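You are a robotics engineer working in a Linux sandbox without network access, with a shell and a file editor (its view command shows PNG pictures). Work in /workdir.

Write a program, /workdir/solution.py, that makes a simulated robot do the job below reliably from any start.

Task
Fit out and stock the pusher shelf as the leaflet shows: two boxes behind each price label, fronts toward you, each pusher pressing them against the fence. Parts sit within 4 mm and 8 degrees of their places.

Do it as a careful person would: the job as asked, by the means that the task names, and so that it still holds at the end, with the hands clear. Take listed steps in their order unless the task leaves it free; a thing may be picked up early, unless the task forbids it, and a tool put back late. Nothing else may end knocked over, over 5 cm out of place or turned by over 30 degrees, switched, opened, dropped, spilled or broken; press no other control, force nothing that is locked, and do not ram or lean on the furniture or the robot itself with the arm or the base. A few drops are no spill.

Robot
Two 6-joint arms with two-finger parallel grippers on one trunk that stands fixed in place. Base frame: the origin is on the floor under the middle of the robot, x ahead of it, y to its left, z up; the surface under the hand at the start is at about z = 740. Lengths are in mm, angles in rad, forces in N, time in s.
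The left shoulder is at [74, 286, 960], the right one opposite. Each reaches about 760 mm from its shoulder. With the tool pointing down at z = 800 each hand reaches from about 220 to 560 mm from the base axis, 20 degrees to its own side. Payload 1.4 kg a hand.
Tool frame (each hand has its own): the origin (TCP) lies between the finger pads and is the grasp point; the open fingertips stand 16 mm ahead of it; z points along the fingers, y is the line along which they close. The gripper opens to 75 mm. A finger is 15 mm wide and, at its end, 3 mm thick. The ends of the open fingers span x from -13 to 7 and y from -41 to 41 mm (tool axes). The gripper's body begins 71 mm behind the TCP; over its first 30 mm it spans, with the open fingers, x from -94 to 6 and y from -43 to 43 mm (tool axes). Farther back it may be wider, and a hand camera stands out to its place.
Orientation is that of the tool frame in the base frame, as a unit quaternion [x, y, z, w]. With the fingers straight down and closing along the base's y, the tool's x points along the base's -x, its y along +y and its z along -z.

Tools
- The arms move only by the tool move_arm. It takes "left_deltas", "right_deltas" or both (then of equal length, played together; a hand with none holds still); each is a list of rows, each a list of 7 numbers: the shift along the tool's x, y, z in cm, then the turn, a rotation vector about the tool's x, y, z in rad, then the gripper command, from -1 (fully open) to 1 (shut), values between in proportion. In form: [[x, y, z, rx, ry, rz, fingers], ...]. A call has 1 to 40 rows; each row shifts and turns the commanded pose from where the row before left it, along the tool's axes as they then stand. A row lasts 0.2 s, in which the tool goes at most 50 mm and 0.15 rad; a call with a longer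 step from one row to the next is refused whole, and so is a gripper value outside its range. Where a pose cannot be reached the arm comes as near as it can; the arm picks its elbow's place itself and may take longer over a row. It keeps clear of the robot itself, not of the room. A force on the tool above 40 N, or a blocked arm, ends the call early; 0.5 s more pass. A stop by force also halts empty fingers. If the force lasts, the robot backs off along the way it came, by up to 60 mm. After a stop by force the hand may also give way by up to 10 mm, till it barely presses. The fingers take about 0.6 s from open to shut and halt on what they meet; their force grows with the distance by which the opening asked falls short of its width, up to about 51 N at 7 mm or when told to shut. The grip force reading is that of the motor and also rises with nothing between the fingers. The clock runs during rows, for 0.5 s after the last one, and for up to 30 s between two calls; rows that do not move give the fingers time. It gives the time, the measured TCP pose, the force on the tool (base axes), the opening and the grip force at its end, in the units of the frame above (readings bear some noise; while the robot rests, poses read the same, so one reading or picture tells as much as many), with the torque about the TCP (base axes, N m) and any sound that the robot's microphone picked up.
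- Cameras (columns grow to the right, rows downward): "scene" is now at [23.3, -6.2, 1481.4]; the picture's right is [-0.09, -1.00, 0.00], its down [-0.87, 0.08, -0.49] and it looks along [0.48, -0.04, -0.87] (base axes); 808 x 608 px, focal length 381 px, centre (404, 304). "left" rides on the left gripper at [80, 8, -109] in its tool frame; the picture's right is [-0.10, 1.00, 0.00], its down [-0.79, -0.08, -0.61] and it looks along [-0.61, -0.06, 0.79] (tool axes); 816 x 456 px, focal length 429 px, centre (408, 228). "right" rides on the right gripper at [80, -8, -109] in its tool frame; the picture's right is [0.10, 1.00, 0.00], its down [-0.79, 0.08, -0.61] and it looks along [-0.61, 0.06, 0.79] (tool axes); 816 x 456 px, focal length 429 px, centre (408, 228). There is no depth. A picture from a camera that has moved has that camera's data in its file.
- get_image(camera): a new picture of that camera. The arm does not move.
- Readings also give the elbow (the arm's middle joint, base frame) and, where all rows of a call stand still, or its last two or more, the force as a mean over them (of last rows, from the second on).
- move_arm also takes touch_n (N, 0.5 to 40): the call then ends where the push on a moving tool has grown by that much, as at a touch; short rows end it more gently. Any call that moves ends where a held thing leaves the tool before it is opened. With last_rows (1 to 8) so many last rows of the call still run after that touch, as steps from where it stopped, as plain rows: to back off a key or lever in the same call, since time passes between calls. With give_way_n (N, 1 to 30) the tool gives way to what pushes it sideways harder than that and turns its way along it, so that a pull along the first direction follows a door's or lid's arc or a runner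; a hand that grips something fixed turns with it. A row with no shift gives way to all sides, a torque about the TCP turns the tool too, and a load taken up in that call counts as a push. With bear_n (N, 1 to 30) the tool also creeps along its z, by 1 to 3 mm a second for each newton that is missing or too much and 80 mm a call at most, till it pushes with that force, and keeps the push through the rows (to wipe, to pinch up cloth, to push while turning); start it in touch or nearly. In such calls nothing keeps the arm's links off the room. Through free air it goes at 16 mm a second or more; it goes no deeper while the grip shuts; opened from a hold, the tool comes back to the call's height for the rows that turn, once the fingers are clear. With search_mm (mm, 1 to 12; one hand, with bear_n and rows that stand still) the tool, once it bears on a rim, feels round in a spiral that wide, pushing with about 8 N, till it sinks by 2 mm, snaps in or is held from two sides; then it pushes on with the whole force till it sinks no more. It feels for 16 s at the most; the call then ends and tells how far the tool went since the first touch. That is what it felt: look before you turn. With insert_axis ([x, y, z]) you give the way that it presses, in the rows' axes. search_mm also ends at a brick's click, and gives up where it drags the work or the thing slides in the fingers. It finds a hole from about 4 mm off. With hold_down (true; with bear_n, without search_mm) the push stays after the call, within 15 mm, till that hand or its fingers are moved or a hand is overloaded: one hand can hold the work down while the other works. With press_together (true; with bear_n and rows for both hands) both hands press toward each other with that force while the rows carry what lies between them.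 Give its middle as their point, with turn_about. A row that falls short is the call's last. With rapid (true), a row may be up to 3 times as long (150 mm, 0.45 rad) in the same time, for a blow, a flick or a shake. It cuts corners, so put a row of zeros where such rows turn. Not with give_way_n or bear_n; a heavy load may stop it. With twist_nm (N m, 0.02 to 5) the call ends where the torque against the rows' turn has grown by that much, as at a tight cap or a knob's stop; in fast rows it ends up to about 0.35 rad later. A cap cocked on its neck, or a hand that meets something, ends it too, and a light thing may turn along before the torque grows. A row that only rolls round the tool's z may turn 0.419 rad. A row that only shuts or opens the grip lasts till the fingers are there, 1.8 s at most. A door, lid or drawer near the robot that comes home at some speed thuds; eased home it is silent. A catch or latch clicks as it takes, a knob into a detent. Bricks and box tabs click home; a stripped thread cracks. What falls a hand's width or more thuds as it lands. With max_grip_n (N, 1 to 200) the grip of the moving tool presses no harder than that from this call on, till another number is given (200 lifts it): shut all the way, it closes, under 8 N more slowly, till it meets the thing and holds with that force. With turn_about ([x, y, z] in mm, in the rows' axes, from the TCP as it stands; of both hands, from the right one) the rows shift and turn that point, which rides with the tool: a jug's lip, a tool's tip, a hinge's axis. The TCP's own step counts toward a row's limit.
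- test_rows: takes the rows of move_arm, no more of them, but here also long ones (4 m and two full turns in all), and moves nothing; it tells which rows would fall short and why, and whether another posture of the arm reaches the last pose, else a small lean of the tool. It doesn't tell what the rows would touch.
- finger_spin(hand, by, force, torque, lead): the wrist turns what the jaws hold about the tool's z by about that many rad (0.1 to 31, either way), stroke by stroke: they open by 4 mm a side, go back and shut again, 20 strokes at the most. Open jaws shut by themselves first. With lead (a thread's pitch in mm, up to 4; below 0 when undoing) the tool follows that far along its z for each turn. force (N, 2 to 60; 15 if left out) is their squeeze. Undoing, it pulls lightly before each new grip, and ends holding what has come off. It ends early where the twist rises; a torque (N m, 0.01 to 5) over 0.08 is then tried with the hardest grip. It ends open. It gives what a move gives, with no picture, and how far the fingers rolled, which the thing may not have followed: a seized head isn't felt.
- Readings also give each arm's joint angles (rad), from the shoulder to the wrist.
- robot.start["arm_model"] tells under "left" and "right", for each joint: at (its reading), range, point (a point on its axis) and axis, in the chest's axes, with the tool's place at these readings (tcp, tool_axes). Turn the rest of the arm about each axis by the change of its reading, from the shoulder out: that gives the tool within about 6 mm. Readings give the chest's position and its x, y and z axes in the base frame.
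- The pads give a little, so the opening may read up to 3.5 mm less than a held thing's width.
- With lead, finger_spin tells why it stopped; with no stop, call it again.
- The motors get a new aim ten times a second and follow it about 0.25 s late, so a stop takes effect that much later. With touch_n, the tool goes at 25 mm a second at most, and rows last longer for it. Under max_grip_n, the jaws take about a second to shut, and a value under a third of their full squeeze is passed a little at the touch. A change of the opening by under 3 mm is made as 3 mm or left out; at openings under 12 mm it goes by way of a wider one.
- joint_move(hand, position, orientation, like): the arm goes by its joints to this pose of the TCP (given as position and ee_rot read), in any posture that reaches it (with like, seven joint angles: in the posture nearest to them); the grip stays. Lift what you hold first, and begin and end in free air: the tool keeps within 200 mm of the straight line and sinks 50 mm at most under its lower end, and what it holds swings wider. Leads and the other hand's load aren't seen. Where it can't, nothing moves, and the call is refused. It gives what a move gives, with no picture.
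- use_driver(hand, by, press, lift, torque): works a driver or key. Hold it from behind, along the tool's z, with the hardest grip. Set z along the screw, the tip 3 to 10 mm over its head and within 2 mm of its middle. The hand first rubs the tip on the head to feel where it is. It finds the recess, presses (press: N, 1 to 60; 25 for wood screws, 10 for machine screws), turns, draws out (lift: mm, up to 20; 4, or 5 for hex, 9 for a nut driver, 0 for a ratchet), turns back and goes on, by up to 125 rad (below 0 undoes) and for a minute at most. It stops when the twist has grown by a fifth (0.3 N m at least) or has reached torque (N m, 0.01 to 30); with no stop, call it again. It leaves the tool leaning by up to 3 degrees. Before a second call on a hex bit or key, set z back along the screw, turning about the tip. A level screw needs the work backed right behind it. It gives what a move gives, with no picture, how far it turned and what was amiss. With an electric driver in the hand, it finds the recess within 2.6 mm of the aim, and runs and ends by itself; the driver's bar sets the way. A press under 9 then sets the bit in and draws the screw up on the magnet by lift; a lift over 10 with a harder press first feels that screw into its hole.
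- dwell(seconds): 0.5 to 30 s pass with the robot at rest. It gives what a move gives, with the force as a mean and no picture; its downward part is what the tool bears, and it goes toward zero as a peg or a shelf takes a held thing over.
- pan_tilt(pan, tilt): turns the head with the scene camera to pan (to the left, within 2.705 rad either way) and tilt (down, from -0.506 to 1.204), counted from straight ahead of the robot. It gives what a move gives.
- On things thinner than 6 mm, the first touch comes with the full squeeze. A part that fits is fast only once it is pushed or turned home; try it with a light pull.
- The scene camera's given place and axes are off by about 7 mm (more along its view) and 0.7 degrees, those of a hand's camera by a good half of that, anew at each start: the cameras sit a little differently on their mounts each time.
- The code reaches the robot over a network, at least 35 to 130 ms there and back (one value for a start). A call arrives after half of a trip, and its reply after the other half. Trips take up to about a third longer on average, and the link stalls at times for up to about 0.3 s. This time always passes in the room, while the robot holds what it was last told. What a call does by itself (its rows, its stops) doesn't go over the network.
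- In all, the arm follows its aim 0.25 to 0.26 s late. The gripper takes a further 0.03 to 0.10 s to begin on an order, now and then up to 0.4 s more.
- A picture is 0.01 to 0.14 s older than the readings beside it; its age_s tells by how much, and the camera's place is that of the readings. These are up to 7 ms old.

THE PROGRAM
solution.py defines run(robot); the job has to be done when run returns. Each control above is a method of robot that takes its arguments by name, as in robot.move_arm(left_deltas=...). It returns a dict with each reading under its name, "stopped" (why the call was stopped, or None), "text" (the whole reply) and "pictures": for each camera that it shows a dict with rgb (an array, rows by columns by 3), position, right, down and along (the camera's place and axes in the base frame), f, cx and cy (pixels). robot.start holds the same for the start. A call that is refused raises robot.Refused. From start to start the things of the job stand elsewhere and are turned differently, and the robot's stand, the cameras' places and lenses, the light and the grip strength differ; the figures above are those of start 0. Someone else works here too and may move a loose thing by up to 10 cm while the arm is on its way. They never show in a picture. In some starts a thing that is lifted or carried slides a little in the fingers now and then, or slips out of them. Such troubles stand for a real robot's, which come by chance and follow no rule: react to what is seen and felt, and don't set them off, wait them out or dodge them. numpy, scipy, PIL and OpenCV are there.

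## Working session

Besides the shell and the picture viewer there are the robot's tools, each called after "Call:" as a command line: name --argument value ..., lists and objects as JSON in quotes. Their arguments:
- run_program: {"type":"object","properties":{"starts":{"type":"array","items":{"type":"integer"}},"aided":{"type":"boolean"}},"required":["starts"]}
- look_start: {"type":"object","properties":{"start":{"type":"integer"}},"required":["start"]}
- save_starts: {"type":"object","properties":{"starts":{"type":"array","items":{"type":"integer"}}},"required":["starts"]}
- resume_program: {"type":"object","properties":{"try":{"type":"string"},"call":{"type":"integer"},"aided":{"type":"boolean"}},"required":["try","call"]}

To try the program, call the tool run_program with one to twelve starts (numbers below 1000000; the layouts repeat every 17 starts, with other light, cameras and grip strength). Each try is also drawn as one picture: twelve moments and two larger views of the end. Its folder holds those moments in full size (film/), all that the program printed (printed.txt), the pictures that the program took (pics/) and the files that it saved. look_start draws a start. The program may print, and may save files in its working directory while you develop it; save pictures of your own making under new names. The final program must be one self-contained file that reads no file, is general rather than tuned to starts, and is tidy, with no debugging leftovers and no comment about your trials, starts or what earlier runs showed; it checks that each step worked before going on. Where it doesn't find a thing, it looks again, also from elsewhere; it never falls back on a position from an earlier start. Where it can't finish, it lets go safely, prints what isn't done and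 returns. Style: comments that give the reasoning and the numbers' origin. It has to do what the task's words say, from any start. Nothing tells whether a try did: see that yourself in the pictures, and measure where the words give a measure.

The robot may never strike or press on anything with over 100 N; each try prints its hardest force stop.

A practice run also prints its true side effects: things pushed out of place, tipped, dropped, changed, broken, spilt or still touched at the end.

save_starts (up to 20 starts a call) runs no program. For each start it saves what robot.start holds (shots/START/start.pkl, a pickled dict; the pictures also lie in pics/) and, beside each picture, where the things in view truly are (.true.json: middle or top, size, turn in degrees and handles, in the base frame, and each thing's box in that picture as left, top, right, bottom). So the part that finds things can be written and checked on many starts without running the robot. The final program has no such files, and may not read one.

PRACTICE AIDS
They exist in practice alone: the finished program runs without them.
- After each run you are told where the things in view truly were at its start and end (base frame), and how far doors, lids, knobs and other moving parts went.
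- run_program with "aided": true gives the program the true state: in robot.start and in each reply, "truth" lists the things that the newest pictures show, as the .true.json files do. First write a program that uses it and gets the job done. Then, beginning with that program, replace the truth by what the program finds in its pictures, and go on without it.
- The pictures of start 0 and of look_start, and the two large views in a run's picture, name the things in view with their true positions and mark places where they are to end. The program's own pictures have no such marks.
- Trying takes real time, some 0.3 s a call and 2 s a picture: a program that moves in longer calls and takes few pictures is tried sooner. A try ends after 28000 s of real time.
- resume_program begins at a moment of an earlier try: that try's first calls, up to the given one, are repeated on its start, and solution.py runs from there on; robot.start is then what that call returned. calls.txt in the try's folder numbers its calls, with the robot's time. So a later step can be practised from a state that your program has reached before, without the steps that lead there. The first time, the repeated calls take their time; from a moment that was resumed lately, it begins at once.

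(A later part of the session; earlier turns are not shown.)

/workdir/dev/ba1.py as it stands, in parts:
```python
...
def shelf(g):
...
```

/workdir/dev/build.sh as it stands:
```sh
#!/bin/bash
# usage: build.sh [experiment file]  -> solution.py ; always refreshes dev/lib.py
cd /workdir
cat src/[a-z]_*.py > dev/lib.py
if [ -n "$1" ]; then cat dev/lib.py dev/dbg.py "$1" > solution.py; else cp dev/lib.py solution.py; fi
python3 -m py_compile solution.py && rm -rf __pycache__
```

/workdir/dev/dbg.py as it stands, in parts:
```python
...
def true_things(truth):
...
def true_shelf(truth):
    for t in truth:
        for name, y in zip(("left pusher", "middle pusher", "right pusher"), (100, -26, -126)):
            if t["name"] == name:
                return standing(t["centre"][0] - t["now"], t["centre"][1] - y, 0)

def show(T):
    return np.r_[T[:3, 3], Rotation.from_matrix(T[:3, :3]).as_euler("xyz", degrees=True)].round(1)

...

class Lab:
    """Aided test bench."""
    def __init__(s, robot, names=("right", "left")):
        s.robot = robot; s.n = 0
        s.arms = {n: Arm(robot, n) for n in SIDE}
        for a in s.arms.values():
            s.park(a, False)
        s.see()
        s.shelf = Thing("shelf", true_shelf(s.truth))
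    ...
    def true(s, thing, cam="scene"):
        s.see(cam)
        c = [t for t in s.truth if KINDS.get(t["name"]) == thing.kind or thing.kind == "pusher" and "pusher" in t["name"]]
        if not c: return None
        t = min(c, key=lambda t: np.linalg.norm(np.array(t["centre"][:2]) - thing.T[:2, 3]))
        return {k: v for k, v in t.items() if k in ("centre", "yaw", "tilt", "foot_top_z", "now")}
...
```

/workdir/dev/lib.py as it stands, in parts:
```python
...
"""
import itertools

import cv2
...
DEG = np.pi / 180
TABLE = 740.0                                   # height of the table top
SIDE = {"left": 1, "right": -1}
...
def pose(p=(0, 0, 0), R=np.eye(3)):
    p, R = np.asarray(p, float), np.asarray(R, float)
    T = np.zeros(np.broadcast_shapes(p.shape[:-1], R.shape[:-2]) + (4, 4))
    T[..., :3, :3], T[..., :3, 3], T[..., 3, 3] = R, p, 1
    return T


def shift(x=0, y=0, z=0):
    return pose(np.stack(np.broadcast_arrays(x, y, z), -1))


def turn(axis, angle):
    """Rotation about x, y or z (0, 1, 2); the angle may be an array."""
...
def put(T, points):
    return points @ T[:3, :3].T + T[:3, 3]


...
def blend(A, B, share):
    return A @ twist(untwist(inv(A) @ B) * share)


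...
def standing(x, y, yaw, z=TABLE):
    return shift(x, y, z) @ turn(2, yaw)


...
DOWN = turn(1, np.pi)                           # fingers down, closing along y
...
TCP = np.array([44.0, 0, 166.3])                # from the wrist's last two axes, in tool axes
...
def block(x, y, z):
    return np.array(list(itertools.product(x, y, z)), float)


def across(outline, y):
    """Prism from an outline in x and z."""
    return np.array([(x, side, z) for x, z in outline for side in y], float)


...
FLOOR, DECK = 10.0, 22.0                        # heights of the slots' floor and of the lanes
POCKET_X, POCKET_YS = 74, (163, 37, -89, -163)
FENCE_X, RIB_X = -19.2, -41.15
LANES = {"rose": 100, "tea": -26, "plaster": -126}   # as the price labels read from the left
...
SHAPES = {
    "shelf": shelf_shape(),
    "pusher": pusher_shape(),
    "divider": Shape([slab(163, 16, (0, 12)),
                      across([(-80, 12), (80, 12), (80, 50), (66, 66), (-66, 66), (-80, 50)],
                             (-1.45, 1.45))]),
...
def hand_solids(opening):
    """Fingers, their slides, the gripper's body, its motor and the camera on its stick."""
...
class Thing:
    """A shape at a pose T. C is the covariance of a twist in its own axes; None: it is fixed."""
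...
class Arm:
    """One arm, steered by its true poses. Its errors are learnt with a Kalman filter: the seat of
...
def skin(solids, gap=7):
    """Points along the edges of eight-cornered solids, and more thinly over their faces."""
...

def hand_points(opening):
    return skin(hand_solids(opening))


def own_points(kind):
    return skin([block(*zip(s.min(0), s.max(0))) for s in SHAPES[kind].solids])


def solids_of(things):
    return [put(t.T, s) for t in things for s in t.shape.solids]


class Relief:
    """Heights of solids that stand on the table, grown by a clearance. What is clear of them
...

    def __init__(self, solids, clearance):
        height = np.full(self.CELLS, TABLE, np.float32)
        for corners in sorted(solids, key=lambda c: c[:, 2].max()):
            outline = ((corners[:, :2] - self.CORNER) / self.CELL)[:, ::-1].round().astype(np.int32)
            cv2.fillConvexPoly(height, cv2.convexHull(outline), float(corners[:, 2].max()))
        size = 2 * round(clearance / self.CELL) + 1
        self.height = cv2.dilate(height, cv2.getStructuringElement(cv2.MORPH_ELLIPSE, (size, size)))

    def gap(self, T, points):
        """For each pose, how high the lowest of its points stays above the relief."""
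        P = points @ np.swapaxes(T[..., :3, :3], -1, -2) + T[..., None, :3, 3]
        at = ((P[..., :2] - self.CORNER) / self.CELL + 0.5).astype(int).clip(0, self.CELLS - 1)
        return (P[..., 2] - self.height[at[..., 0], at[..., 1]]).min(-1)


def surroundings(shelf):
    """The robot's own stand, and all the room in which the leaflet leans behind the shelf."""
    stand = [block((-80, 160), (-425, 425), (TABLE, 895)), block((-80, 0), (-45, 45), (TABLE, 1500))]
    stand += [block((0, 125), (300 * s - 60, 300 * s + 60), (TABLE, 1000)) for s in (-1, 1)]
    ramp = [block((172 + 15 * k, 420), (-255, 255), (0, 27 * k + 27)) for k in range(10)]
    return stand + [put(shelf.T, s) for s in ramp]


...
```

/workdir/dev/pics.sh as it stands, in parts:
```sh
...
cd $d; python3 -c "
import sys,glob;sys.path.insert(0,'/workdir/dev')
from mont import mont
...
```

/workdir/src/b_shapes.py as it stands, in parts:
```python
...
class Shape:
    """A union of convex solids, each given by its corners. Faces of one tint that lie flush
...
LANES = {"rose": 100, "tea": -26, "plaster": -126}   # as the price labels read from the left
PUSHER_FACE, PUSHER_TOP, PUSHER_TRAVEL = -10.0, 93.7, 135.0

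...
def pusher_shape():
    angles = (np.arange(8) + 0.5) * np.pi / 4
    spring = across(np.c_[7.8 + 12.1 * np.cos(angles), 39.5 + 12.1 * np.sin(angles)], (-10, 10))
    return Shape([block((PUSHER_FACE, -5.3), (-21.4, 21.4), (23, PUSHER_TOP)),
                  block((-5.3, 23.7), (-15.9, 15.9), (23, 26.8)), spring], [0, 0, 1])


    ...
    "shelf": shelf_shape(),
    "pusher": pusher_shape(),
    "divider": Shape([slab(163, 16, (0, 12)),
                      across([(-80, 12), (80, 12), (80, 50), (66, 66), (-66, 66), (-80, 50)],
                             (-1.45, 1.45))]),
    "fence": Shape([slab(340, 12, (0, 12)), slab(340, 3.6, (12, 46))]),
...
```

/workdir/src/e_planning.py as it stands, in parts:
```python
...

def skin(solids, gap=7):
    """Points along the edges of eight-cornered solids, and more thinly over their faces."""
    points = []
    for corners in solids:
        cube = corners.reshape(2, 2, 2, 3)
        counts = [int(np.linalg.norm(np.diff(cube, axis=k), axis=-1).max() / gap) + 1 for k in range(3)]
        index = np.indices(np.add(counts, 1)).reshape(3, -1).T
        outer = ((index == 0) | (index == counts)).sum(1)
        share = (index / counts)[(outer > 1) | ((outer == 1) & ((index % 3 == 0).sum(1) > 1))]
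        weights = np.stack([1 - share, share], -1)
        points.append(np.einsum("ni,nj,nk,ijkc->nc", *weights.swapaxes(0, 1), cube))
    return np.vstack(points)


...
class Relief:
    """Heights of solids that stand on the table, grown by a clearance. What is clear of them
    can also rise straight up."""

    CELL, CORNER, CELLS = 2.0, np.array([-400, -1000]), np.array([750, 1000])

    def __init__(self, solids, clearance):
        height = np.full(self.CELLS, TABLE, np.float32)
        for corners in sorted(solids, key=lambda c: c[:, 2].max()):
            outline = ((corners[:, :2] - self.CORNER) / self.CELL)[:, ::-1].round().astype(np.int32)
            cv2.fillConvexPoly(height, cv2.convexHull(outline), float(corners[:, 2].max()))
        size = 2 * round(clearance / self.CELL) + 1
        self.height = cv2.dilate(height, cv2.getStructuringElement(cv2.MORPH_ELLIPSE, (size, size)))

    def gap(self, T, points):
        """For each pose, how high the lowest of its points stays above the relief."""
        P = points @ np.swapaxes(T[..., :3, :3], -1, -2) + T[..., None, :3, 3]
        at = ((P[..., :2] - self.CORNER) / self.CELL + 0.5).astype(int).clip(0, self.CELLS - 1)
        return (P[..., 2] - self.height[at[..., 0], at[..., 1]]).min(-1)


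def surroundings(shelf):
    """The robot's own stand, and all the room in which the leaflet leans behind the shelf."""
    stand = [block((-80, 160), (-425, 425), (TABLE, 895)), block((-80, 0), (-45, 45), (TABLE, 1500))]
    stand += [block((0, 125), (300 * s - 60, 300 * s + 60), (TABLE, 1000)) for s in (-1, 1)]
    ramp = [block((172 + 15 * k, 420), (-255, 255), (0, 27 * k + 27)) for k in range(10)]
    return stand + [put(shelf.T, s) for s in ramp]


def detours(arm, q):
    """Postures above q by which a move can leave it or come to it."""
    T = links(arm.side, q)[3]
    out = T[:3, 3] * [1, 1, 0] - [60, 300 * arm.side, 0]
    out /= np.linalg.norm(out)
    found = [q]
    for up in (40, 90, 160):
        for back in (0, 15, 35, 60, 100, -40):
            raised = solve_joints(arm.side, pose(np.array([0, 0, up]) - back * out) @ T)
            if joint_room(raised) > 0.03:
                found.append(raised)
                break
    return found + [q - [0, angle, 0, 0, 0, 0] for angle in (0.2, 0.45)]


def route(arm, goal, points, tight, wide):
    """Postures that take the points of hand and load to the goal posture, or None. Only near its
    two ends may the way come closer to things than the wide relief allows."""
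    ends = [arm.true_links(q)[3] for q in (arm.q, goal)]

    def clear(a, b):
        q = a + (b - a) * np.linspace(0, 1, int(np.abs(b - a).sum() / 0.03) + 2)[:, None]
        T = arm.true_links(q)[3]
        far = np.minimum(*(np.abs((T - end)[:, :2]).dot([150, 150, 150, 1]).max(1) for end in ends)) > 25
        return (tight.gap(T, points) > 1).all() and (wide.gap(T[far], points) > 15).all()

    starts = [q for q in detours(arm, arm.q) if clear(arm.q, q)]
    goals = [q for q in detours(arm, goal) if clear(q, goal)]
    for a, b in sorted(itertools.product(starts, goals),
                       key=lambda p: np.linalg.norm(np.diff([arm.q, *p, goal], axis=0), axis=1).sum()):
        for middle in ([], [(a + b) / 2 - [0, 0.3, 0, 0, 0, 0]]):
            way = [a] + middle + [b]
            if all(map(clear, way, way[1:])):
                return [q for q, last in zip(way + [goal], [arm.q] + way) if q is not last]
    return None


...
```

```bash
cd /workdir; python3 - <<'E'
p='src/e_planning.py'; s=open(p).read()
old=s[s.index("    def __init__(self, solids, clearance):"):s.index("    def gap(self, T, points):")]
new='''    def __init__(self, solids, clearance):
        height = np.full(self.CELLS, TABLE, np.float32)
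        for corners in solids:
            cells = ((corners[:, :2] - self.CORNER) / self.CELL).round().astype(np.int32)
            cells = cells.clip(0, self.CELLS - 1).astype(np.int32)
            low, high = cells.min(0), cells.max(0) + 1
            inside = cv2.fillConvexPoly(np.zeros(high - low, np.uint8),
                                        cv2.convexHull((cells - low)[:, ::-1].astype(np.int32)), 1) > 0
            faces = ConvexHull(corners).equations
            faces = faces[faces[:, 2] > 0.3]
            xy = self.CORNER + self.CELL * (low + np.argwhere(inside))
            top = (-(xy @ faces[:, :2].T + faces[:, 3]) / faces[:, 2]).min(1)
            patch = height[low[0]:high[0], low[1]:high[1]]
            patch[inside] = np.maximum(patch[inside], top)
        size = 2 * round(clearance / self.CELL) + 1
        self.height = cv2.dilate(height, cv2.getStructuringElement(cv2.MORPH_ELLIPSE, (size, size)))

'''
s=s.replace(old,new)
s=s.replace('''    ramp = [block((172 + 15 * k, 420), (-255, 255), (0, 27 * k + 27)) for k in range(10)]
    return stand + [put(shelf.T, s) for s in ramp]
''','''    return stand + [put(shelf.T, across([(170, 0), (170, 25), (305, 275), (420, 275), (420, 0)], (-255, 255)))]
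''')
s=s.replace('''def hand_points(opening):
    return skin(hand_solids(opening))


def own_points(kind):
    return skin([block(*zip(s.min(0), s.max(0))) for s in SHAPES[kind].solids])
''','''@functools.cache
def hand_points(opening):
    return skin(hand_solids(opening))


@functools.cache
def own_points(kind):
    return skin([block(*zip(s.min(0), s.max(0))) for s in SHAPES[kind].solids])
''')
s+='''

# ------------------------------------------------------------------ choosing grips

# Ways to pinch: quarter turns from closing across the thickness, the width between the pads,
# offsets along the thing, and the height of the TCP. Fence and strip are taken high, so that the
# fingertips stay above the shelf's walls and the fingers' thick part above the dividers.
PINCHES = {
    "divider": [(0, 2.9, (0, 25, 50), 49)],
    "fence": [(0, 3.6, range(0, 100, 10), 44)],
    "strip": [(0, 10.8, range(0, 100, 15), 29)],
    "rose": [(0, 42, (0, 15, 30), 66)],
    "tea": [(0, 42, (0, 15, 30), 66)],
    "plaster": [(0, 40, (0, 12), 74), (1, 66, (0,), 76)],
}
PICK_PLAY, RELEASE_PLAY = (26, 14), 9           # by how much the fingers open beyond the width


class Grip:
    """A tool pose T in a thing's axes. Upright grips near the middle cost least."""

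    def __init__(self, quarters, width, offset, height, tilt, slant=0):
        self.T = (turn(2, quarters * np.pi / 2) @ shift(offset, 0, height)
                  @ turn(0, slant * DEG) @ turn(1, -tilt * DEG) @ DOWN)
        self.width, self.slant = width, slant
        self.cost = (offset / 45) ** 2 + (tilt / 30) ** 2 + abs(slant) / 2 + quarters % 2


@functools.cache
def grips_for(kind, slants=(0,)):
    """`slants` are angles by which the pads may miss lying flat on the thing."""
    return [Grip(quarters + half, width, offset, height, tilt, slant)
            for quarters, width, offsets, height in PINCHES[kind] for half in (0, 2)
            for offset in sorted({s * o for o in offsets for s in (-1, 1)})
            for tilt in range(-40, 51, 10) for slant in slants]


def hover(arm, T, rise):
    """Tool poses above T, and the lean (degrees) that they need to stay in reach, or inf."""
    leans = np.array([0, 6, 12, 18])
    T = T[..., None, :, :]
    above = pose(T[..., :3, 3] + [0, 0, rise], (turn(1, -leans * DEG) @ T)[..., :3, :3])
    reached = arm.room(above) > 0.05
    first = reached.argmax(-1)
    return (np.take_along_axis(above, first[..., None, None, None], -3)[..., 0, :, :],
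            np.where(reached.any(-1), leans[first], np.inf))


class Stop:
    """A pose T at which a thing is taken or left; the hand comes to it from `rise` above."""

    def __init__(self, T, rise=45, cost=0.0, exact=False):
        self.T, self.rise, self.cost, self.exact = T, rise, cost, exact


def reach_costs(arm, poses, grips, rise, exact=False):
    """Cost of each grip (columns) at each pose of the thing (rows); inf where out of reach."""
    T = poses[:, None] @ np.array([g.T for g in grips])
    room = arm.room(T)
    cost = np.full(room.shape, np.inf)
    ok = room > (0.1 if exact else 0.06)
    cost[ok] = 0.15 / room[ok] + hover(arm, T[ok], rise)[1] * (1000 if exact else 0.15)
    return np.where(cost < 100, cost, np.inf)


class Planner:
    """Finds how to bring one thing to a goal among the others, by way of the table if it has to
    change hands or be turned further than a wrist can."""

    def __init__(self, arms, thing, others, ground):
        self.arms, self.thing, self.ground = arms, thing, ground
        self.tight, self.roomy = Relief(others, 2), Relief(others, 8)
        self.itself = Relief(solids_of([thing]), 2)

    def access(self, arm, grip, stop, opening):
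        """Cost of the closeness to other things on the way down to a stop; inf if it touches."""
        T = stop.T @ grip.T
        above = hover(arm, T, stop.rise)[0]
        way, points = np.array([blend(T, above, k) for k in (0, 0.3, 0.6, 1)]), hand_points(round(opening))
        if self.tight.gap(way, points).min() < 2:
            return np.inf
        return 1.5 * (self.roomy.gap(way, points).min() < 8)

    def opening(self, arm, grip, stop):
        """The widest opening with which the hand gets astride the thing, and its cost."""
        for k, play in enumerate(PICK_PLAY):
            opening = min(grip.width + play, 75)
            if self.itself.gap(self.thing.T @ grip.T, hand_points(round(opening))) > 2:
                cost = self.access(arm, grip, stop, opening) + k
                if cost < np.inf:
                    return opening, cost
        return 0, np.inf

    def ways(self, stops, grips, taking, most=25):
        """The cheapest (cost, arm, grip, stop) that work at any of these stops, for each hand."""
        found = []
        for arm in self.arms:
            costs = np.vstack([reach_costs(arm, s.T[None], grips, s.rise, s.exact) + s.cost for s in stops])
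            costs += [g.cost for g in grips]
            done = set()
            for k in np.argsort(costs, None)[:np.isfinite(costs).sum()]:
                stop, grip = stops[k // len(grips)], grips[k % len(grips)]
                if grip not in done and len(done) < most:
                    extra = (self.opening(arm, grip, stop)[1] if taking else
                             self.access(arm, grip, stop, grip.width + RELEASE_PLAY)
                             + (0 if self.itself.gap(self.thing.T @ grip.T, hand_points(60)) > 2 else np.inf))
                    if extra < np.inf:
                        found.append((costs.flat[k] + extra, arm, grip, stop))
                        done.add(grip)
        return sorted(found, key=lambda way: way[0])

    def spots(self):
        """Free poses on the part of the table that is known to be there."""
        low, high = self.ground.min(0), self.ground.max(0)
        T = standing(*np.mgrid[low[0]:high[0]:22, low[1]:high[1]:40, 0:2 * np.pi:np.pi / 8].reshape(3, -1))
        shape = self.thing.shape
        foot = block(*zip(shape.low[:2], shape.high[:2]), [0])
        rim = ConvexHull(self.ground).equations
        corners = (foot @ np.swapaxes(T[:, :2, :3], 1, 2) + T[:, None, :2, 3])
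        T = T[(corners @ rim[:, :2].T + rim[:, 2] < 0).all((1, 2))]
        base = skin([block(*zip(shape.low[:2] - 8, shape.high[:2] + 8), (0, 1))])
        return T[self.roomy.gap(T, base) > -1]

    def first_leg(self, goals):
        """The hand, the grip and the stop of the first carry toward one of the goals, or None."""
        grips = grips_for(self.thing.kind)
        takes = self.ways([Stop(self.thing.T)], grips, True, 200)
        gives = self.ways(goals, grips, False, 200)
        direct = [(a[0] + b[0], *b[1:]) for a in takes for b in gives if a[1:3] == b[1:3]]
        best = min(direct, key=lambda way: way[0], default=(np.inf,))
        if best[0] < 12 or not takes or not gives:
            return best[1:] or None
        spots = self.spots()
        legs = [np.hstack([reach_costs(way[1], spots, [way[2]], 45) + way[0] for way in ways[:60]])
                for ways in (takes, gives)]
        # Clearance is dear to work out, so it is added only for the pair that looks best so far.
        checked = [np.zeros(leg.shape, bool) for leg in legs]
        for _ in range(1500):
            total = legs[0].min(1) + legs[1].min(1) + 4
            if not len(total) or total.min() >= best[0]:
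                break
            at = total.argmin()
            pair, stop = [leg[at].argmin() for leg in legs], Stop(spots[at])
            if all(c[at, k] for c, k in zip(checked, pair)):
                return *takes[pair[0]][1:3], stop
            for leg, c, k, ways in zip(legs, checked, pair, (takes, gives)):
                if not c[at, k]:
                    _, arm, grip, _ = ways[k]
                    leg[at, k] += self.access(arm, grip, stop, min(grip.width + PICK_PLAY[0], 75))
                    c[at, k] = True
        return best[1:] or None


def seat_goals(shelf, kind, y=0):
    """Where a part sits in the shelf. Dividers and the fence fit either way round."""
    x, yaws = {"divider": (POCKET_X, (0, 180)), "fence": (FENCE_X, (-90, 90)), "strip": (RIB_X, (-90,))}[kind]
    return [Stop(shelf.T @ standing(x, y, yaw * DEG, FLOOR), 30, exact=True) for yaw in yaws]


def lane_goals(shelf, kind, free_from):
    """Where a box may be let go in its lane, behind x = free_from. At the end of the arm's reach it
    leans toward the robot on its front edge, far less than the 24 degrees at which it would tip."""
    half, height = SHAPES[kind].high[1:]
    return [Stop(shelf.T @ shift(free_from + gap + height * np.sin(lean * DEG), LANES[kind], DECK)
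                 @ turn(1, -lean * DEG) @ standing(half, 0, -np.pi / 2, 0), 64, lean / 3 + gap / 10)
            for lean in (0, 5, 10) for gap in (3, 14, 20)]
'''
open(p,'w').write(s)
p='src/a_geometry.py'; s=open(p).read()
s=s.replace("import itertools\n","import functools\nimport itertools\n")
open(p,'w').write(s)
E
dev/build.sh; cat > dev/layouts.py <<'E'
import json,pickle
def layout(s):
    th={}
    for c in ['scene','left','right']:
        for t in json.load(open(f'/workdir/shots/{s}/pics/000_{c}.true.json'))['things']:
            th[(t['name'],tuple(t['centre']))]=t
    return list(th.values())
class FakeRobot:
    def __init__(s,n): s.start=pickle.load(open(f'/workdir/shots/{n}/start.pkl','rb'))
E
cat > /tmp/p1.py <<'E'
import sys,pickle,time
sys.path.insert(0,'/workdir/dev')
exec(open('/workdir/dev/lib.py').read()+open('/workdir/dev/dbg.py').read())
from layouts import *
def desc(g):
    return f"s{g.T[0,3]:.0f} t{np.degrees(np.arcsin(g.T[2,0]*-1)):.0f}{'W' if g.width==66 else ''}"
for s in map(int,sys.argv[1:]):
    tr=layout(s); r=FakeRobot(s); arms=[Arm(r,n) for n in SIDE]
    T=true_shelf(tr); shelf=Thing('shelf',T if T is not None else standing(506,0,0)); ps=[Thing('pusher',shelf.T@shift(y=y)) for y in LANES.values()]
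    loose=true_things(tr); done=[]
    ground=np.vstack([put(t.T,t.shape.corners)[:,:2] for t in loose+[shelf]])
    out=[]; t0=time.time()
    def bring(kind,goals,key):
        for t in sorted([t for t in loose if t.kind==kind],key=key):
            msg=kind[:2]+':'
            for leg in range(4):
                others=solids_of([shelf]+ps+done+[u for u in loose if u is not t])+surroundings(shelf)
                P=Planner(arms,t,others,ground); w=P.first_leg(goals)
                if w is None:
                    msg+=f'NONE(takes {len(P.ways([Stop(t.T)],grips_for(kind),True))} gives {len(P.ways(goals,grips_for(kind),False))} at {t.T[:2,3].round()})'; break
                arm,g,stop=w; t.T=stop.T; msg+=arm.name[0].upper()+desc(g)+(f' c{stop.cost:.1f}' if stop.cost>1.5 else '')+('' if stop in goals else f'>{show(stop.T)[[0,1,5]].round().astype(int)}>')
                if stop in goals: break
            out.append(msg); t.T=goals[0].T; loose.remove(t); done.append(t); return t
    for y in POCKET_YS: bring('divider',seat_goals(shelf,'divider',y),lambda t:-t.T[1,3])
    for k in('fence','strip'): bring(k,seat_goals(shelf,k),lambda t:0)
    for p in ps: p.T=p.T@shift(134.5)
    for row in(0,1):
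        for k in('plaster','rose','tea'):
            bring(k,lane_goals(shelf,k,-17.4+row*(3+2*SHAPES[k].high[1])),lambda t:t.T[0,3])
    print(s,shelf.T[:2,3],round(time.time()-t0),' | '.join(out),flush=True)
E
export OMP_NUM_THREADS=1; python3 /tmp/p1.py 0 1 2 3 4 5 6 7 8 > /tmp/o1 2>&1 & python3 /tmp/p1.py 9 10 11 12 13 14 15 16 > /tmp/o2 2>&1; wait; cat /tmp/o1 /tmp/o2
```

```text
0 [456. -50.] 13 di:Rs-25 t40 | di:Rs0 t20 | di:Rs0 t10 | di:Rs0 t10 | fe:Rs-40 t10 | st:NONE(takes 50 gives 0 at [ 314. -143.]) | pl:Ls-12 t40 c2.0 | ro:Ls0 t10 | te:Ls0 t30 | pl:Ls12 t10>[322 -10 180]>Rs0 t0 c2.0 | ro:Ls-15 t-10 c2.0 | te:NONE(takes 0 gives 26 at [641. 254.])
1 [506. 100.] 13 di:Ls-25 t40 | di:Rs0 t20>[ 364 -112   90]>Ls0 t20 | di:Rs-25 t30 | di:Rs-25 t20 | fe:Ls-40 t10 | st:NONE(takes 50 gives 0 at [334.  14.]) | pl:Ls0 t10>[ 364   88 -158]>Rs0 t30 | ro:Ls0 t0 | te:Ls0 t-10 | pl:Ls0 t40W>[386 -72 -68]>Rs12 t-30 c2.0 | ro:Ls-15 t0 c3.7 | te:NONE(takes 0 gives 15 at [662. 416.])
2 [406.  50.] 17 di:Ls-25 t40 | di:Rs50 t40 | di:Rs0 t10 | di:Rs0 t10 | fe:Ls-40 t10 | st:NONE(takes 50 gives 0 at [235. -26.]) | pl:Ls0 t0>[ 263   -2 -158]>Rs0 t0 | ro:Ls0 t0 | te:Ls0 t0 | pl:Ls0 t10>[307  -2 180]>Rs0 t0 c2.0 | ro:Ls0 t0 c2.0 | te:Ls-15 t10 c2.0
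3 [456. -50.] 16 di:Rs0 t10>[307  17  90]>Ls0 t10 | di:Rs0 t20 | di:Rs0 t10 | di:Rs0 t10 | fe:Rs-40 t10 | st:NONE(takes 50 gives 0 at [268. 162.]) | pl:Ls-12 t40 c2.0 | ro:Ls0 t10 | te:Ls-15 t20 | pl:Ls0 t10>[285  17 -90]>Rs0 t0 c2.0 | ro:Ls-15 t-10 c2.0 | te:NONE(takes 0 gives 26 at [657. 222.])
4 [456.   0.] 15 di:Rs0 t0>[ 315 -147   90]>Ls0 t10 | di:Rs0 t30 | di:Rs0 t10 | di:Rs0 t20 | fe:Ls-40 t10 | st:NONE(takes 50 gives 0 at [288.   6.]) | pl:Ls12 t-10>[ 315   13 -135]>Rs0 t0 | ro:Ls0 t0 | te:Ls0 t20 | pl:Ls0 t10>[315  13 -90]>Rs0 t10 c2.0 | ro:Ls0 t0 c2.0 | te:NONE(takes 0 gives 22 at [601. 355.])
5 [506.  50.] 13 di:Rs0 t20>[432  14  90]>Ls0 t20 | di:Rs0 t50 | di:Rs0 t30 | di:Rs-25 t20 | fe:Ls-40 t10 | st:NONE(takes 50 gives 0 at [323. 117.]) | pl:Ls12 t30 c3.6 | ro:Ls0 t0 | te:Ls-15 t-10 | pl:Ls0 t30W>[366 -66 -68]>Rs12 t-20 c2.0 | ro:Ls15 t-10 c3.7 | te:NONE(takes 0 gives 2 at [670. 322.])
6 [ 456. -100.] 13 di:Rs-25 t30 | di:Rs0 t20 | di:Rs0 t10 | di:Rs0 t10 | fe:Rs-40 t10 | st:NONE(takes 50 gives 0 at [327. -62.]) | pl:Ls0 t50 c3.6 | ro:Ls-15 t10 | te:Ls-30 t30 | pl:Ls0 t30W>[344 -51 -90]>Rs0 t0 c2.0 | ro:Ls-30 t-10 c2.0 | te:NONE(takes 0 gives 25 at [596. 205.])
7 [506.   0.] 14 di:Rs0 t20>[389  -4  90]>Ls0 t20 | di:Rs0 t40 | di:Rs-25 t20 | di:Rs0 t20 | fe:Ls-40 t10 | st:NONE(takes 50 gives 0 at [337. -26.]) | pl:Ls0 t0>[ 367   36 -135]>Rs0 t10 | ro:Ls0 t10 | te:Ls-30 t30 | pl:Ls0 t-10>[367  36 -68]>Rs12 t-30 c2.0 | ro:Ls-30 t-10 c3.7 | te:NONE(takes 0 gives 1 at [709. 312.])
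8 [406. -50.] 13 di:Rs-25 t30 | di:Rs0 t10 | di:Rs0 t0 | di:Rs0 t10 | fe:Rs-40 t10 | st:NONE(takes 50 gives 0 at [263. -75.]) | pl:Ls-12 t40 | ro:Ls0 t0 | te:Ls0 t20 | pl:Ls0 t10>[272 -41 -68]>Rs0 t0 c2.0 | ro:Ls-15 t20 c2.0 | te:Ls-15 t30 c2.0
9 [406.   0.] 15 di:Rs-50 t40 | di:Rs0 t20 | di:Rs0 t0 | di:Rs0 t0 | fe:Ls-40 t10 | st:NONE(takes 50 gives 0 at [239. -61.]) | pl:Ls0 t0>[266 -35 180]>Rs0 t0 | ro:Ls15 t0 | te:Ls0 t10 | pl:Ls-12 t30 c3.7 | ro:Ls0 t-10 c2.0 | te:Ls0 t-20>[ 288   85 -112]>Rs0 t10 c2.0
10 [ 506. -100.] 14 di:Rs-25 t40 | di:Rs-25 t20 | di:Rs0 t20 | di:Rs0 t30 | fe:Rs-40 t10 | st:NONE(takes 50 gives 0 at [ 325. -217.]) | pl:Ls0 t10>[380   2 135]>Rs0 t0 | ro:Rs0 t30 | te:Rs30 t40 | pl:Ls0 t10>[380   2 135]>Rs0 t-10 c2.0 | ro:NONE(takes 25 gives 0 at [552. 197.]) | te:NONE(takes 0 gives 24 at [651. 233.])
11 [506.  50.] 14 di:Rs0 t0>[368 -42  90]>Ls0 t20 | di:Rs0 t50 | di:Rs0 t30 | di:Rs0 t20 | fe:Ls-40 t10 | st:NONE(takes 50 gives 0 at [332.  39.]) | pl:Ls0 t40 | ro:Ls0 t0 | te:Ls-30 t20 | pl:Ls0 t0>[368  78 158]>Rs12 t-20 c2.0 | ro:Ls0 t-10 c3.7 | te:Ls-15 t30>[390 358 -68]>Ls-30 t0 c5.3
12 [406.   0.] 13 di:Rs0 t0>[ 267 -222   90]>Ls25 t20 | di:Rs0 t20 | di:Rs0 t10 | di:Rs0 t0 | fe:Ls-40 t10 | st:NONE(takes 50 gives 0 at [260.  17.]) | pl:Ls0 t0>[267  18 158]>Rs0 t0 | ro:Ls0 t0 | te:Ls0 t10 | pl:Ls-12 t30 c3.7 | ro:Ls0 t0 c2.0 | te:Ls0 t10 c3.7
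13 [356. -50.] 15 di:Rs-25 t20 | di:Rs0 t0 | di:Rs0 t0 | di:Rs0 t0 | fe:Ls-40 t10 | st:NONE(takes 50 gives 0 at [ 222. -129.]) | pl:Ls0 t-20W>[236  18 -90]>Rs0 t0 | ro:Ls0 t0 | te:Ls0 t10 | pl:Ls0 t0>[214  18 180]>Rs0 t0 c2.0 | ro:Ls0 t0 c2.0 | te:Ls0 t20 c2.0
14 [456. 100.] 14 di:Ls-25 t30 | di:Rs-25 t50 | di:Rs-25 t20 | di:Rs0 t20 | fe:Ls-40 t10 | st:NONE(takes 50 gives 0 at [286.  44.]) | pl:Ls-12 t0 c3.6 | ro:Ls0 t0 | te:Ls0 t0 | pl:Ls12 t10>[344  60 180]>Rs0 t30 c2.0 | ro:Ls0 t0 c2.0 | te:NONE(takes 0 gives 26 at [663. 441.])
15 [406.  50.] 16 di:Rs0 t0>[ 312 -173   90]>Ls0 t20 | di:Rs0 t30 | di:Rs0 t10 | di:Rs0 t0 | fe:Ls-40 t10 | st:NONE(takes 50 gives 0 at [ 267. -121.]) | pl:Ls0 t0>[ 268  -13 -158]>Rs0 t0 | ro:Ls0 t0 | te:Ls0 t0 | pl:Ls0 t10>[290 -93 135]>Rs0 t0 c2.0 | ro:Ls0 t0 c2.0 | te:Ls-30 t20 c2.0
16 [506.   0.] 13 di:Rs0 t20>[372  71  90]>Ls0 t20 | di:Rs0 t40 | di:Rs-25 t20 | di:Rs0 t20 | fe:Ls-40 t10 | st:NONE(takes 50 gives 0 at [ 362. -164.]) | pl:Ls0 t10>[372  -9 180]>Rs0 t10 | ro:Ls-15 t-10 | te:Ls-30 t30 | pl:Ls12 t30>[394 -49 135]>Rs0 t-10 c3.7 | ro:Ls-30 t-10 c3.7 | te:NONE(takes 0 gives 1 at [715. 287.])
```

```bash
cd /workdir; python3 - <<'E'
p='src/e_planning.py'; s=open(p).read()
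s=s.replace("CELL, CORNER, CELLS = 2.0, np.array([-400, -1000]), np.array([750, 1000])","CORNER, CELLS = np.array([-100, -850]), np.array([1100, 1700])      # a cell is 1 mm wide")
s=s.replace('''            cells = ((corners[:, :2] - self.CORNER) / self.CELL).round().astype(np.int32)
            cells = cells.clip(0, self.CELLS - 1).astype(np.int32)
''','''            cells = self.cells(corners)
''').replace("xy = self.CORNER + self.CELL * (low + np.argwhere(inside))","xy = self.CORNER + low + np.argwhere(inside)")
s=s.replace('''        size = 2 * round(clearance / self.CELL) + 1
        self.height = cv2.dilate(height, cv2.getStructuringElement(cv2.MORPH_ELLIPSE, (size, size)))
''','''        self.heights = [cv2.dilate(height, np.ones((2 * c + 1,) * 2)) for c in self.CLEARANCES]

    def cells(self, points):
        return (points[..., :2] - self.CORNER + 0.5).astype(int).clip(0, self.CELLS - 1)
''').replace("def __init__(self, solids, clearance):","def __init__(self, solids):")
s=s.replace('''    def gap(self, T, points):
        """For each pose, how high the lowest of its points stays above the relief."""
''','''    def gap(self, T, points, level=TIGHT):
        """For each pose, how high the lowest of its points stays above the relief."""
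''').replace('''        at = ((P[..., :2] - self.CORNER) / self.CELL + 0.5).astype(int).clip(0, self.CELLS - 1)
        return (P[..., 2] - self.height[at[..., 0], at[..., 1]]).min(-1)
''','''        at = self.cells(P)
        return (P[..., 2] - self.heights[level][at[..., 0], at[..., 1]]).min(-1)
''')
s=s.replace("self.heights = [cv2.dilate(height, np.ones((2 * c + 1,) * 2)) for c in self.CLEARANCES]","self.heights = {c: cv2.dilate(height, np.ones((2 * c + 1,) * 2)) for c in (TIGHT, ROOMY, WIDE)}")
s=s.replace("def skin(solids","TIGHT, ROOMY, WIDE = 1, 6, 14                   # clearances: the least, the wanted, and in travel\n\n\ndef skin(solids").replace("level=TIGHT","clearance=TIGHT").replace("self.heights[level]","self.heights[clearance]")
s=s.replace("def route(arm, goal, points, tight, wide):","def route(arm, goal, points, relief):").replace("than the wide relief allows","than the wide clearance")
s=s.replace("(tight.gap(T, points) > 1).all() and (wide.gap(T[far], points) > 15).all()","(relief.gap(T, points) > 0).all() and (relief.gap(T[far], points, WIDE) > WIDE).all()")
s=s.replace('''        self.tight, self.roomy = Relief(others, 2), Relief(others, 8)
        self.itself = Relief(solids_of([thing]), 2)
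''','''        self.others, self.itself = Relief(others), Relief(solids_of([thing]))
''')
s=s.replace("self.tight.gap(way, points)","self.others.gap(way, points)").replace("1.5 * (self.roomy.gap(way, points).min() < 8)","2 * (self.others.gap(way, points, ROOMY).min() < 10)").replace("self.roomy.gap(T, base)","self.others.gap(T, base, ROOMY)")
s=s.replace("PICK_PLAY, RELEASE_PLAY = (26, 14), 9           # by how much the fingers open beyond the width","PICK_PLAY = (26, 14)                            # by how much the fingers open beyond the width")
s=s.replace('''        self.T = (turn(2, quarters * np.pi / 2) @ shift(offset, 0, height)
                  @ turn(0, slant * DEG) @ turn(1, -tilt * DEG) @ DOWN)
        self.width, self.slant = width, slant
''','''        # Slanted pads meet a fingertip low on one face and the top edge of the other; this shift
        # lets both touch at once.
        self.T = (turn(2, quarters * np.pi / 2) @ shift(offset, -slant * abs(slant) / 150, height + abs(slant) / 3)
                  @ turn(0, slant * DEG) @ turn(1, -tilt * DEG) @ DOWN)
        self.width, self.slant = width, slant
        self.release = max(width + (8 if width > 20 else 4), 13)     # the gripper skips narrower ones
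''')
s=s.replace("grip.width + RELEASE_PLAY","grip.release").replace("opening = min(grip.width + play, 75)","opening = min(grip.width + play + abs(grip.slant), 75)")
s=s.replace('"strip": [(0, 10.8, range(0, 100, 15), 29)]','"strip": [(0, 10.8, range(0, 100, 15), 30)]').replace("(0, 15, 30), 66)","(0, 15, 30, 42), 66)")
s=s.replace("for tilt in range(-40, 51, 10) for slant","for tilt in (-30, -25, -20, -10, 0, 10, 20, 30, 40, 50) for slant").replace("for lean in (0, 5, 10) for gap in (3, 14, 20)]","for lean in (0, 5, 10, 15) for gap in (3, 14, 20)]")
s=s.replace('''

def seat_goals(''','''
    def haul(self):
        """For a box beyond the reach of every flat grip: the hand, a slanted grip, and a stop
        nearer to that hand to which the box can be drawn along the table; or None."""
        T0, base = self.thing.T, own_points(self.thing.kind)
        slanted = grips_for(self.thing.kind, tuple(s * a for a in range(10, 41, 5) for s in (-1, 1)))
        for _, arm, grip, _ in self.ways([Stop(T0)], slanted, True, 10):
            bearing = np.arctan2(300 * arm.side - T0[1, 3], 60 - T0[0, 3])
            ends = np.array([shift(d * np.cos(bearing + a), d * np.sin(bearing + a)) @ T0
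                             for d in range(40, 220, 20) for a in np.arange(-60, 61, 15) * DEG])
            flat = grips_for(self.thing.kind)
            costs = (reach_costs(arm, ends, flat, 45) + [g.cost for g in flat]).min(1)
            costs += np.linalg.norm((ends - T0)[:, :3, 3], axis=1) / 60
            for k in np.argsort(costs)[:np.isfinite(costs).sum()]:
                way = np.array([blend(T0, ends[k], share) for share in np.linspace(0, 1, 20)])
                if (self.others.gap(way[4:], base, WIDE).min() > -1 and self.others.gap(way, base).min() > -1
                        and self.others.gap(way @ grip.T, hand_points(75), ROOMY).min() > ROOMY
                        and arm.room(way @ grip.T).min() > 0.05):
                    return arm, grip, Stop(ends[k])
        return None


def seat_goals(''')
open(p,'w').write(s)
p='/tmp/p1.py'; s=open(p).read()
s=s.replace("                if w is None:\n","                if w is None and leg==0 and kind in LANES: w=P.haul()\n                if w is None:\n").replace("{'W' if g.width==66 else ''}","{'W' if g.width==66 else ''}{f' sl{g.slant}' if g.slant else ''}").replace("if not t0","")
s=s.replace("' | '.join(out)","' | '.join(out[5:6]+out[9:])")
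open(p,'w').write(s)
E
dev/build.sh; export OMP_NUM_THREADS=1; python3 /tmp/p1.py 0 1 3 4 5 6 > /tmp/o1 2>&1 & python3 /tmp/p1.py 7 10 11 14 16 > /tmp/o2 2>&1; wait; cat /tmp/o1 /tmp/o2
```

```text
0 [456. -50.] 21 st:Rs-15 t10 | pl:Ls12 t10>[322 -10 180]>Rs0 t0 c2.0 | ro:Ls-15 t-10 c2.0 | te:NONE(takes 0 gives 28 at [641. 254.])
1 [506. 100.] 20 st:Ls-30 t10 | pl:Ls0 t30W>[408 -32 -68]>Rs12 t-30 c2.0 | ro:Ls-15 t0 c3.7 | te:Ls-30 t-19 sl-15>[549 455 -60]>Ls-15 t-10 c3.7
3 [456. -50.] 22 st:Rs-30 t20>[ 373 -263   90]>Rs-15 t10 | pl:Ls0 t10>[285  17 -90]>Rs0 t0 c2.0 | ro:Ls-15 t-10 c2.0 | te:NONE(takes 0 gives 28 at [657. 222.])
4 [456.   0.] 18 st:Rs-15 t10 | pl:Ls-12 t50 c2.0 | ro:Ls0 t0 c2.0 | te:Ls-0 t0 sl-10>[561 351 -77]>Ls-15 t30 c2.0
5 [506.  50.] 19 st:Rs0 t10>[ 388 -106  -68]>Ls-45 t10 | pl:Ls0 t30W>[344 -66 135]>Rs0 t-25 c2.0 | ro:Ls15 t-10 c3.7 | te:NONE(takes 0 gives 8 at [670. 322.])
6 [ 456. -100.] 20 st:Rs-15 t10 | pl:Ls0 t30W>[344 -51 -90]>Rs0 t0 c2.0 | ro:Ls-15 t-20 c2.0 | te:Ls0 t0 sl10>[556 202  68]>Ls0 t10>[344 -11 -90]>Rs0 t10 c2.0
7 [506.   0.] 22 st:Rs0 t0>[ 411 -164  112]>Rs-15 t10 | pl:Ls0 t-10>[367  36 -68]>Rs0 t-30 c2.0 | ro:Ls-15 t-20 c2.0 | te:NONE(takes 0 gives 9 at [709. 312.])
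10 [ 506. -100.] 22 st:Rs-15 t10 | pl:Ls0 t10>[380   2 135]>Rs0 t-10 c2.0 | ro:Ls-30 t-30 c2.0 | te:Ls0 t0 sl-20>[572 242  94]>Ls0 t0>[380   2 -68]>Rs15 t-10 c3.7
11 [506.  50.] 14 st:Ls-45 t10 | pl:Ls0 t0>[368  78 158]>Rs0 t-25 c2.0 | ro:Ls0 t-10 c3.7 | te:Ls-42 t30 c5.3
14 [456. 100.] 20 st:Rs0 t0>[ 366 -100  -68]>Ls-45 t10 | pl:Ls12 t10>[344  60 180]>Rs0 t30 c2.0 | ro:Ls0 t0 c2.0 | te:Ls0 t0 sl-25>[543 445 104]>Ls0 t-10 c2.0
16 [506.   0.] 19 st:Rs-15 t10 | pl:Ls12 t30>[394 -49 135]>Rs0 t-10 c3.7 | ro:Ls-15 t-20 c2.0 | te:NONE(takes 0 gives 9 at [715. 287.])
```

```bash
cd /workdir; cat > /tmp/p2.py <<'E'
import sys,pickle,time
sys.path.insert(0,'/workdir/dev')
exec(open('/workdir/dev/lib.py').read()+open('/workdir/dev/dbg.py').read())
from layouts import *
r=FakeRobot(0); a=Arm(r,'left')
for x,y,yaw in((641,254,92),(715,287,87),(709,312,-117),(670,322,-82)):
  t=Thing('tea',standing(x,y,yaw*DEG)); it=Relief(solids_of([t]))
  for sl in (10,15,20,25,30,35,40):
    G=grips_for('tea',(sl,-sl)); T=t.T@np.array([g.T for g in G]); room=a.room(T); h=hover(a,T,45)[1]
    gap=it.gap(T,hand_points(75)); ok=(room>0.06)
    print(x,sl,ok.sum(),(ok&(h<99)).sum(),(ok&(h<99)&(gap>2)).sum(),room.max().round(2),show(T[room.argmax()]))
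E
python3 /tmp/p2.py
```

```text
641 10 0 0 0 -0.31 [641.8 212.  809.3 167.   39.3  83.7]
641 15 61 61 59 0.23 [641.  212.  811.  160.7  38.4  79.7]
641 20 104 104 102 0.5 [637.3 283.9 812.7 158.8  18.7  84.9]
641 25 122 122 119 0.66 [638.3 211.9 814.3 153.6  18.1  83.3]
641 30 130 130 127 0.71 [635.5 238.8 816.  150.    0.   92. ]
641 35 134 134 132 0.76 [633.4 238.7 817.7 144.6  -8.2  97.8]
641 40 134 134 132 0.79 [631.8 211.7 819.3 139.6  -7.6  98.5]
715 10 0 0 0 -1.07 [ 716.5  329.   809.3 -168.5   29.5  -87.3]
715 15 0 0 0 -0.86 [ 714.3  302.1  811.  -164.1   19.3  -87.6]
715 20 0 0 0 -0.64 [ 713.1  302.1  812.7 -158.8   18.7  -85.9]
715 25 0 0 0 -0.42 [ 711.6  302.2  814.3 -153.6   18.1  -84.3]
715 30 0 0 0 0.04 [ 709.8  302.3  816.  -148.4   17.2  -82.7]
715 35 77 77 77 0.39 [ 707.6  302.4  817.7 -143.3   16.3  -81.2]
715 40 114 114 113 0.57 [ 705.9  317.5  819.3 -139.6    7.6  -86.5]
709 10 0 0 0 -0.3 [ 689.3  274.9  809.3 -164.7   49.  -105.3]
709 15 3 3 3 0.19 [ 688.6  275.3  811.  -157.4   47.7  -99.9]
709 20 23 23 23 0.43 [ 687.6  275.8  812.7 -150.5   46.   -94.8]
709 25 46 46 44 0.6 [ 686.2  276.5  814.3 -144.    44.   -90.3]
709 30 57 57 56 0.75 [ 684.6  277.3  816.  -138.1   41.6  -86.2]
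709 35 65 65 63 0.84 [ 688.1  289.   817.7 -132.6   38.9  -82.6]
709 40 69 69 68 0.86 [ 699.5  316.8  819.3 -127.5   35.9  -79.5]
670 10 0 0 0 -0.59 [675.2 280.3 809.3 167.   39.3  89.7]
670 15 0 0 0 -0.38 [670.6 306.9 811.  162.8  28.9  89.5]
670 20 24 24 24 0.12 [663.2 351.3 812.7 158.8  18.7  90.9]
670 25 94 94 92 0.44 [661.7 351.1 814.3 153.6  18.1  89.3]
670 30 117 117 115 0.62 [668.2 291.5 816.  148.4  17.2  87.7]
670 35 130 130 128 0.68 [664.  306.  817.7 145.    0.   98. ]
670 40 135 135 132 0.72 [665.3 278.9 819.3 140.    0.   98. ]
```

```bash
cd /workdir; python3 - <<'E'
p='src/b_shapes.py'; s=open(p).read()
s=s.replace("PUSHER_FACE, PUSHER_TOP, PUSHER_TRAVEL = -10.0, 93.7, 135.0","PUSHER_X, PUSHER_LOCK = -7.65, 134.5            # its plate at rest, and its way to the lock")
s=s.replace('''np.c_[7.8 + 12.1 * np.cos(angles), 39.5 + 12.1 * np.sin(angles)], (-10, 10))
    return Shape([block((PUSHER_FACE, -5.3), (-21.4, 21.4), (23, PUSHER_TOP)),
                  block((-5.3, 23.7), (-15.9, 15.9), (23, 26.8)), spring], [0, 0, 1])''','''np.c_[15.45 + 12.1 * np.cos(angles), 39.5 + 12.1 * np.sin(angles)], (-10, 10))
    return Shape([block((-2.35, 2.35), (-21.4, 21.4), (23, 93.7)),
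                  block((2.35, 31.35), (-15.9, 15.9), (23, 26.8)), spring], [0, 0, 1])''')
s=s.replace('''    "pusher": pusher_shape(),
''','''    "pusher": pusher_shape(),
    "leaflet": Shape([np.array([(x, y, z) for x in (-210, 210)
                                for y, z in ((-68, 1), (66, 266), (120, 266), (120, 1))], float)]),
''')
open(p,'w').write(s)
p='src/e_planning.py'; s=open(p).read()
old=s[s.index("def surroundings(shelf):"):s.index("def detours(")]
s=s.replace(old,'''# The robot's own stand: its plate, the post of the head and the feet of the arms.
STAND = [block((-80, 160), (-425, 425), (TABLE, 895)), block((-80, 0), (-45, 45), (TABLE, 1500))]
STAND += [block((0, 125), (300 * s - 60, 300 * s + 60), (TABLE, 1000)) for s in (-1, 1)]


''')
s=s.replace('''    "plaster": [(0, 40, (0, 12), 74), (1, 66, (0,), 76)],
''','''    "plaster": [(0, 40, (0, 12), 74), (1, 66, (0,), 76)],
    "pusher": [(0, 42.8, (2,), 83), (1, 4.7, (0, 10), 82)],
''')
s=s.replace('''

def seat_goals(''','''
    def shove(self, distance):
        """The hand and grip that can move a pusher by this distance along its track, or None."""
        stops = [Stop(self.thing.T @ shift(distance * k)) for k in (0, 0.25, 0.5, 0.75, 1)]
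        grips = grips_for("pusher", (0, -10, 10, -20, 20))
        poses = np.array([s.T for s in stops])
        best = (np.inf,)
        for cost, arm, grip, _ in self.ways(stops[:1], grips, True, 60):
            cost += reach_costs(arm, poses, [grip], 45).max()
            if cost < best[0]:
                cost += max(self.access(arm, grip, s, grip.width + PICK_PLAY[1]) for s in stops[1:])
                best = min(best, (cost, arm, grip), key=lambda way: way[0])
        return best[1:] or None


def seat_goals(''')
open(p,'w').write(s)
p='dev/dbg.py'; s=open(p).read()
s=s[:s.index("class Lab:")]
s+='''
def true_leaflet(truth, shelf):
    for t in truth:
        if t["name"] == "leaflet":
            return Thing("leaflet", standing(*t["centre"][:2], t["yaw"] * DEG))
    return Thing("leaflet", shelf.T @ standing(315, 0, -np.pi / 2, 0))
'''
open(p,'w').write(s)
p='/tmp/p1.py'; s=open(p).read()
s=s.replace("shelf.T@shift(y=y)","shelf.T@shift(PUSHER_X,y)").replace("+surroundings(shelf)","+STAND+solids_of([lf])").replace("    loose=true_things","    lf=true_leaflet(tr,shelf); loose=true_things")
s=s.replace("    for p in ps: p.T=p.T@shift(134.5)\n","""    def shove(p,d):
        w=Planner(arms,p,solids_of([shelf,lf]+done+loose+[u for u in ps if u is not p])+STAND,ground).shove(d); p.T=p.T@shift(d)
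        out.append('pu:'+(w[0].name[0].upper()+f'w{w[1].width:.0f} {show(w[1].T)[3:].round()}' if w else 'NONE'))
    for p in ps: shove(p,134.5)
""").replace("    print(s,shelf","    for p in ps: shove(p,-20)\n    print(s,shelf").replace("out[5:6]+out[9:]","out[6:9]+out[14:]")
open(p,'w').write(s)
E
dev/build.sh; export OMP_NUM_THREADS=1; python3 /tmp/p1.py 0 1 3 5 13 > /tmp/o1 2>&1 & python3 /tmp/p1.py 7 10 11 14 16 > /tmp/o2 2>&1; wait; cat /tmp/o1 /tmp/o2 | tr -s ' '
```

```text
0 [456. -50.] 25 pu:Lw43 [180. 30. 180.] | pu:Rw43 [180. 30. 180.] | pu:Rw5 [180. -25. 90.] | te:Ls0 t0 sl-15>[561 260 92]>Ls0 t0>[ 322 70 -112]>Rs0 t20 c2.0 | pu:Lw43 [180. 30. 180.] | pu:Rw43 [180. 30. 180.] | pu:Rw43 [180. 20. 180.]
1 [506. 100.] 17 pu:Lw43 [180. 30. 180.] | pu:Lw43 [180. 40. 180.] | pu:Rw43 [180. 50. 180.] | te:Ls-30 t-19 sl-15>[583 401 -60]>Ls-15 t-10 c3.7 | pu:Lw43 [180. 30. 180.] | pu:Lw43 [-157. 28. -169.] | pu:NONE
3 [456. -50.] 18 pu:Lw43 [180. 30. 180.] | pu:Rw43 [180. 30. 180.] | pu:Rw5 [180. -25. 90.] | te:Ls15 t-20 sl10>[ 598 230 -121]>Ls0 t-10>[ 307 97 -112]>Rs0 t20 c2.0 | pu:Lw43 [180. 30. 180.] | pu:Rw43 [180. 30. 180.] | pu:Rw43 [180. 20. 180.]
5 [506. 50.] 18 pu:Lw43 [180. 40. 180.] | pu:Lw43 [180. 50. 180.] | pu:Rw43 [180. 40. 180.] | te:Ls-15 t0 sl-20>[570 318 -82]>Ls-30 t0 c5.3 | pu:Lw43 [180. 30. 180.] | pu:NONE | pu:NONE
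13 [356. -50.] 14 pu:Lw43 [180. 10. 180.] | pu:Rw43 [180. 10. 180.] | pu:Rw5 [-180. 0. -90.] | te:Ls0 t20 c2.0 | pu:Lw43 [180. 10. 180.] | pu:Rw43 [180. 10. 180.] | pu:Rw5 [-180. 0. -90.]
7 [506. 0.] 25 pu:Lw43 [180. 40. 180.] | pu:Rw43 [180. 50. 180.] | pu:Rw43 [180. 40. 180.] | te:Ls15 t-23 sl20>[ 629 310 -117]>Ls15 t-20>[ 367 156 -112]>Rs15 t40 c3.7 | pu:Lw43 [-168. 30. -174.] | pu:NONE | pu:Rw43 [180. 30. 180.]
10 [ 506. -100.] 18 pu:Lw43 [180. 50. 180.] | pu:Rw43 [180. 40. 180.] | pu:Rw43 [180. 40. 180.] | te:Ls0 t0 sl-20>[572 242 94]>Ls0 t0>[380 2 -68]>Rs15 t-10 c3.7 | pu:NONE | pu:Rw43 [180. 30. 180.] | pu:Rw43 [180. 30. 180.]
11 [506. 50.] 12 pu:Lw43 [180. 40. 180.] | pu:Lw43 [180. 50. 180.] | pu:Rw43 [180. 40. 180.] | te:Ls-42 t30 c5.3 | pu:Lw43 [180. 30. 180.] | pu:NONE | pu:NONE
14 [456. 100.] 15 pu:Lw43 [180. 20. 180.] | pu:Lw43 [180. 30. 180.] | pu:Rw43 [180. 40. 180.] | te:Ls0 t0 sl-25>[546 414 104]>Ls0 t-10 c2.0 | pu:Lw43 [180. 20. 180.] | pu:Lw43 [180. 30. 180.] | pu:Rw5 [180. 50. -90.]
16 [506. 0.] 17 pu:Lw43 [180. 40. 180.] | pu:Rw43 [180. 50. 180.] | pu:Rw43 [180. 40. 180.] | te:Ls0 t0 sl35>[555 290 87]>Ls0 t0>[ 394 111 -112]>Rs15 t40 c3.7 | pu:Lw43 [-168. 30. -174.] | pu:NONE | pu:Rw43 [180. 30. 180.]
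```

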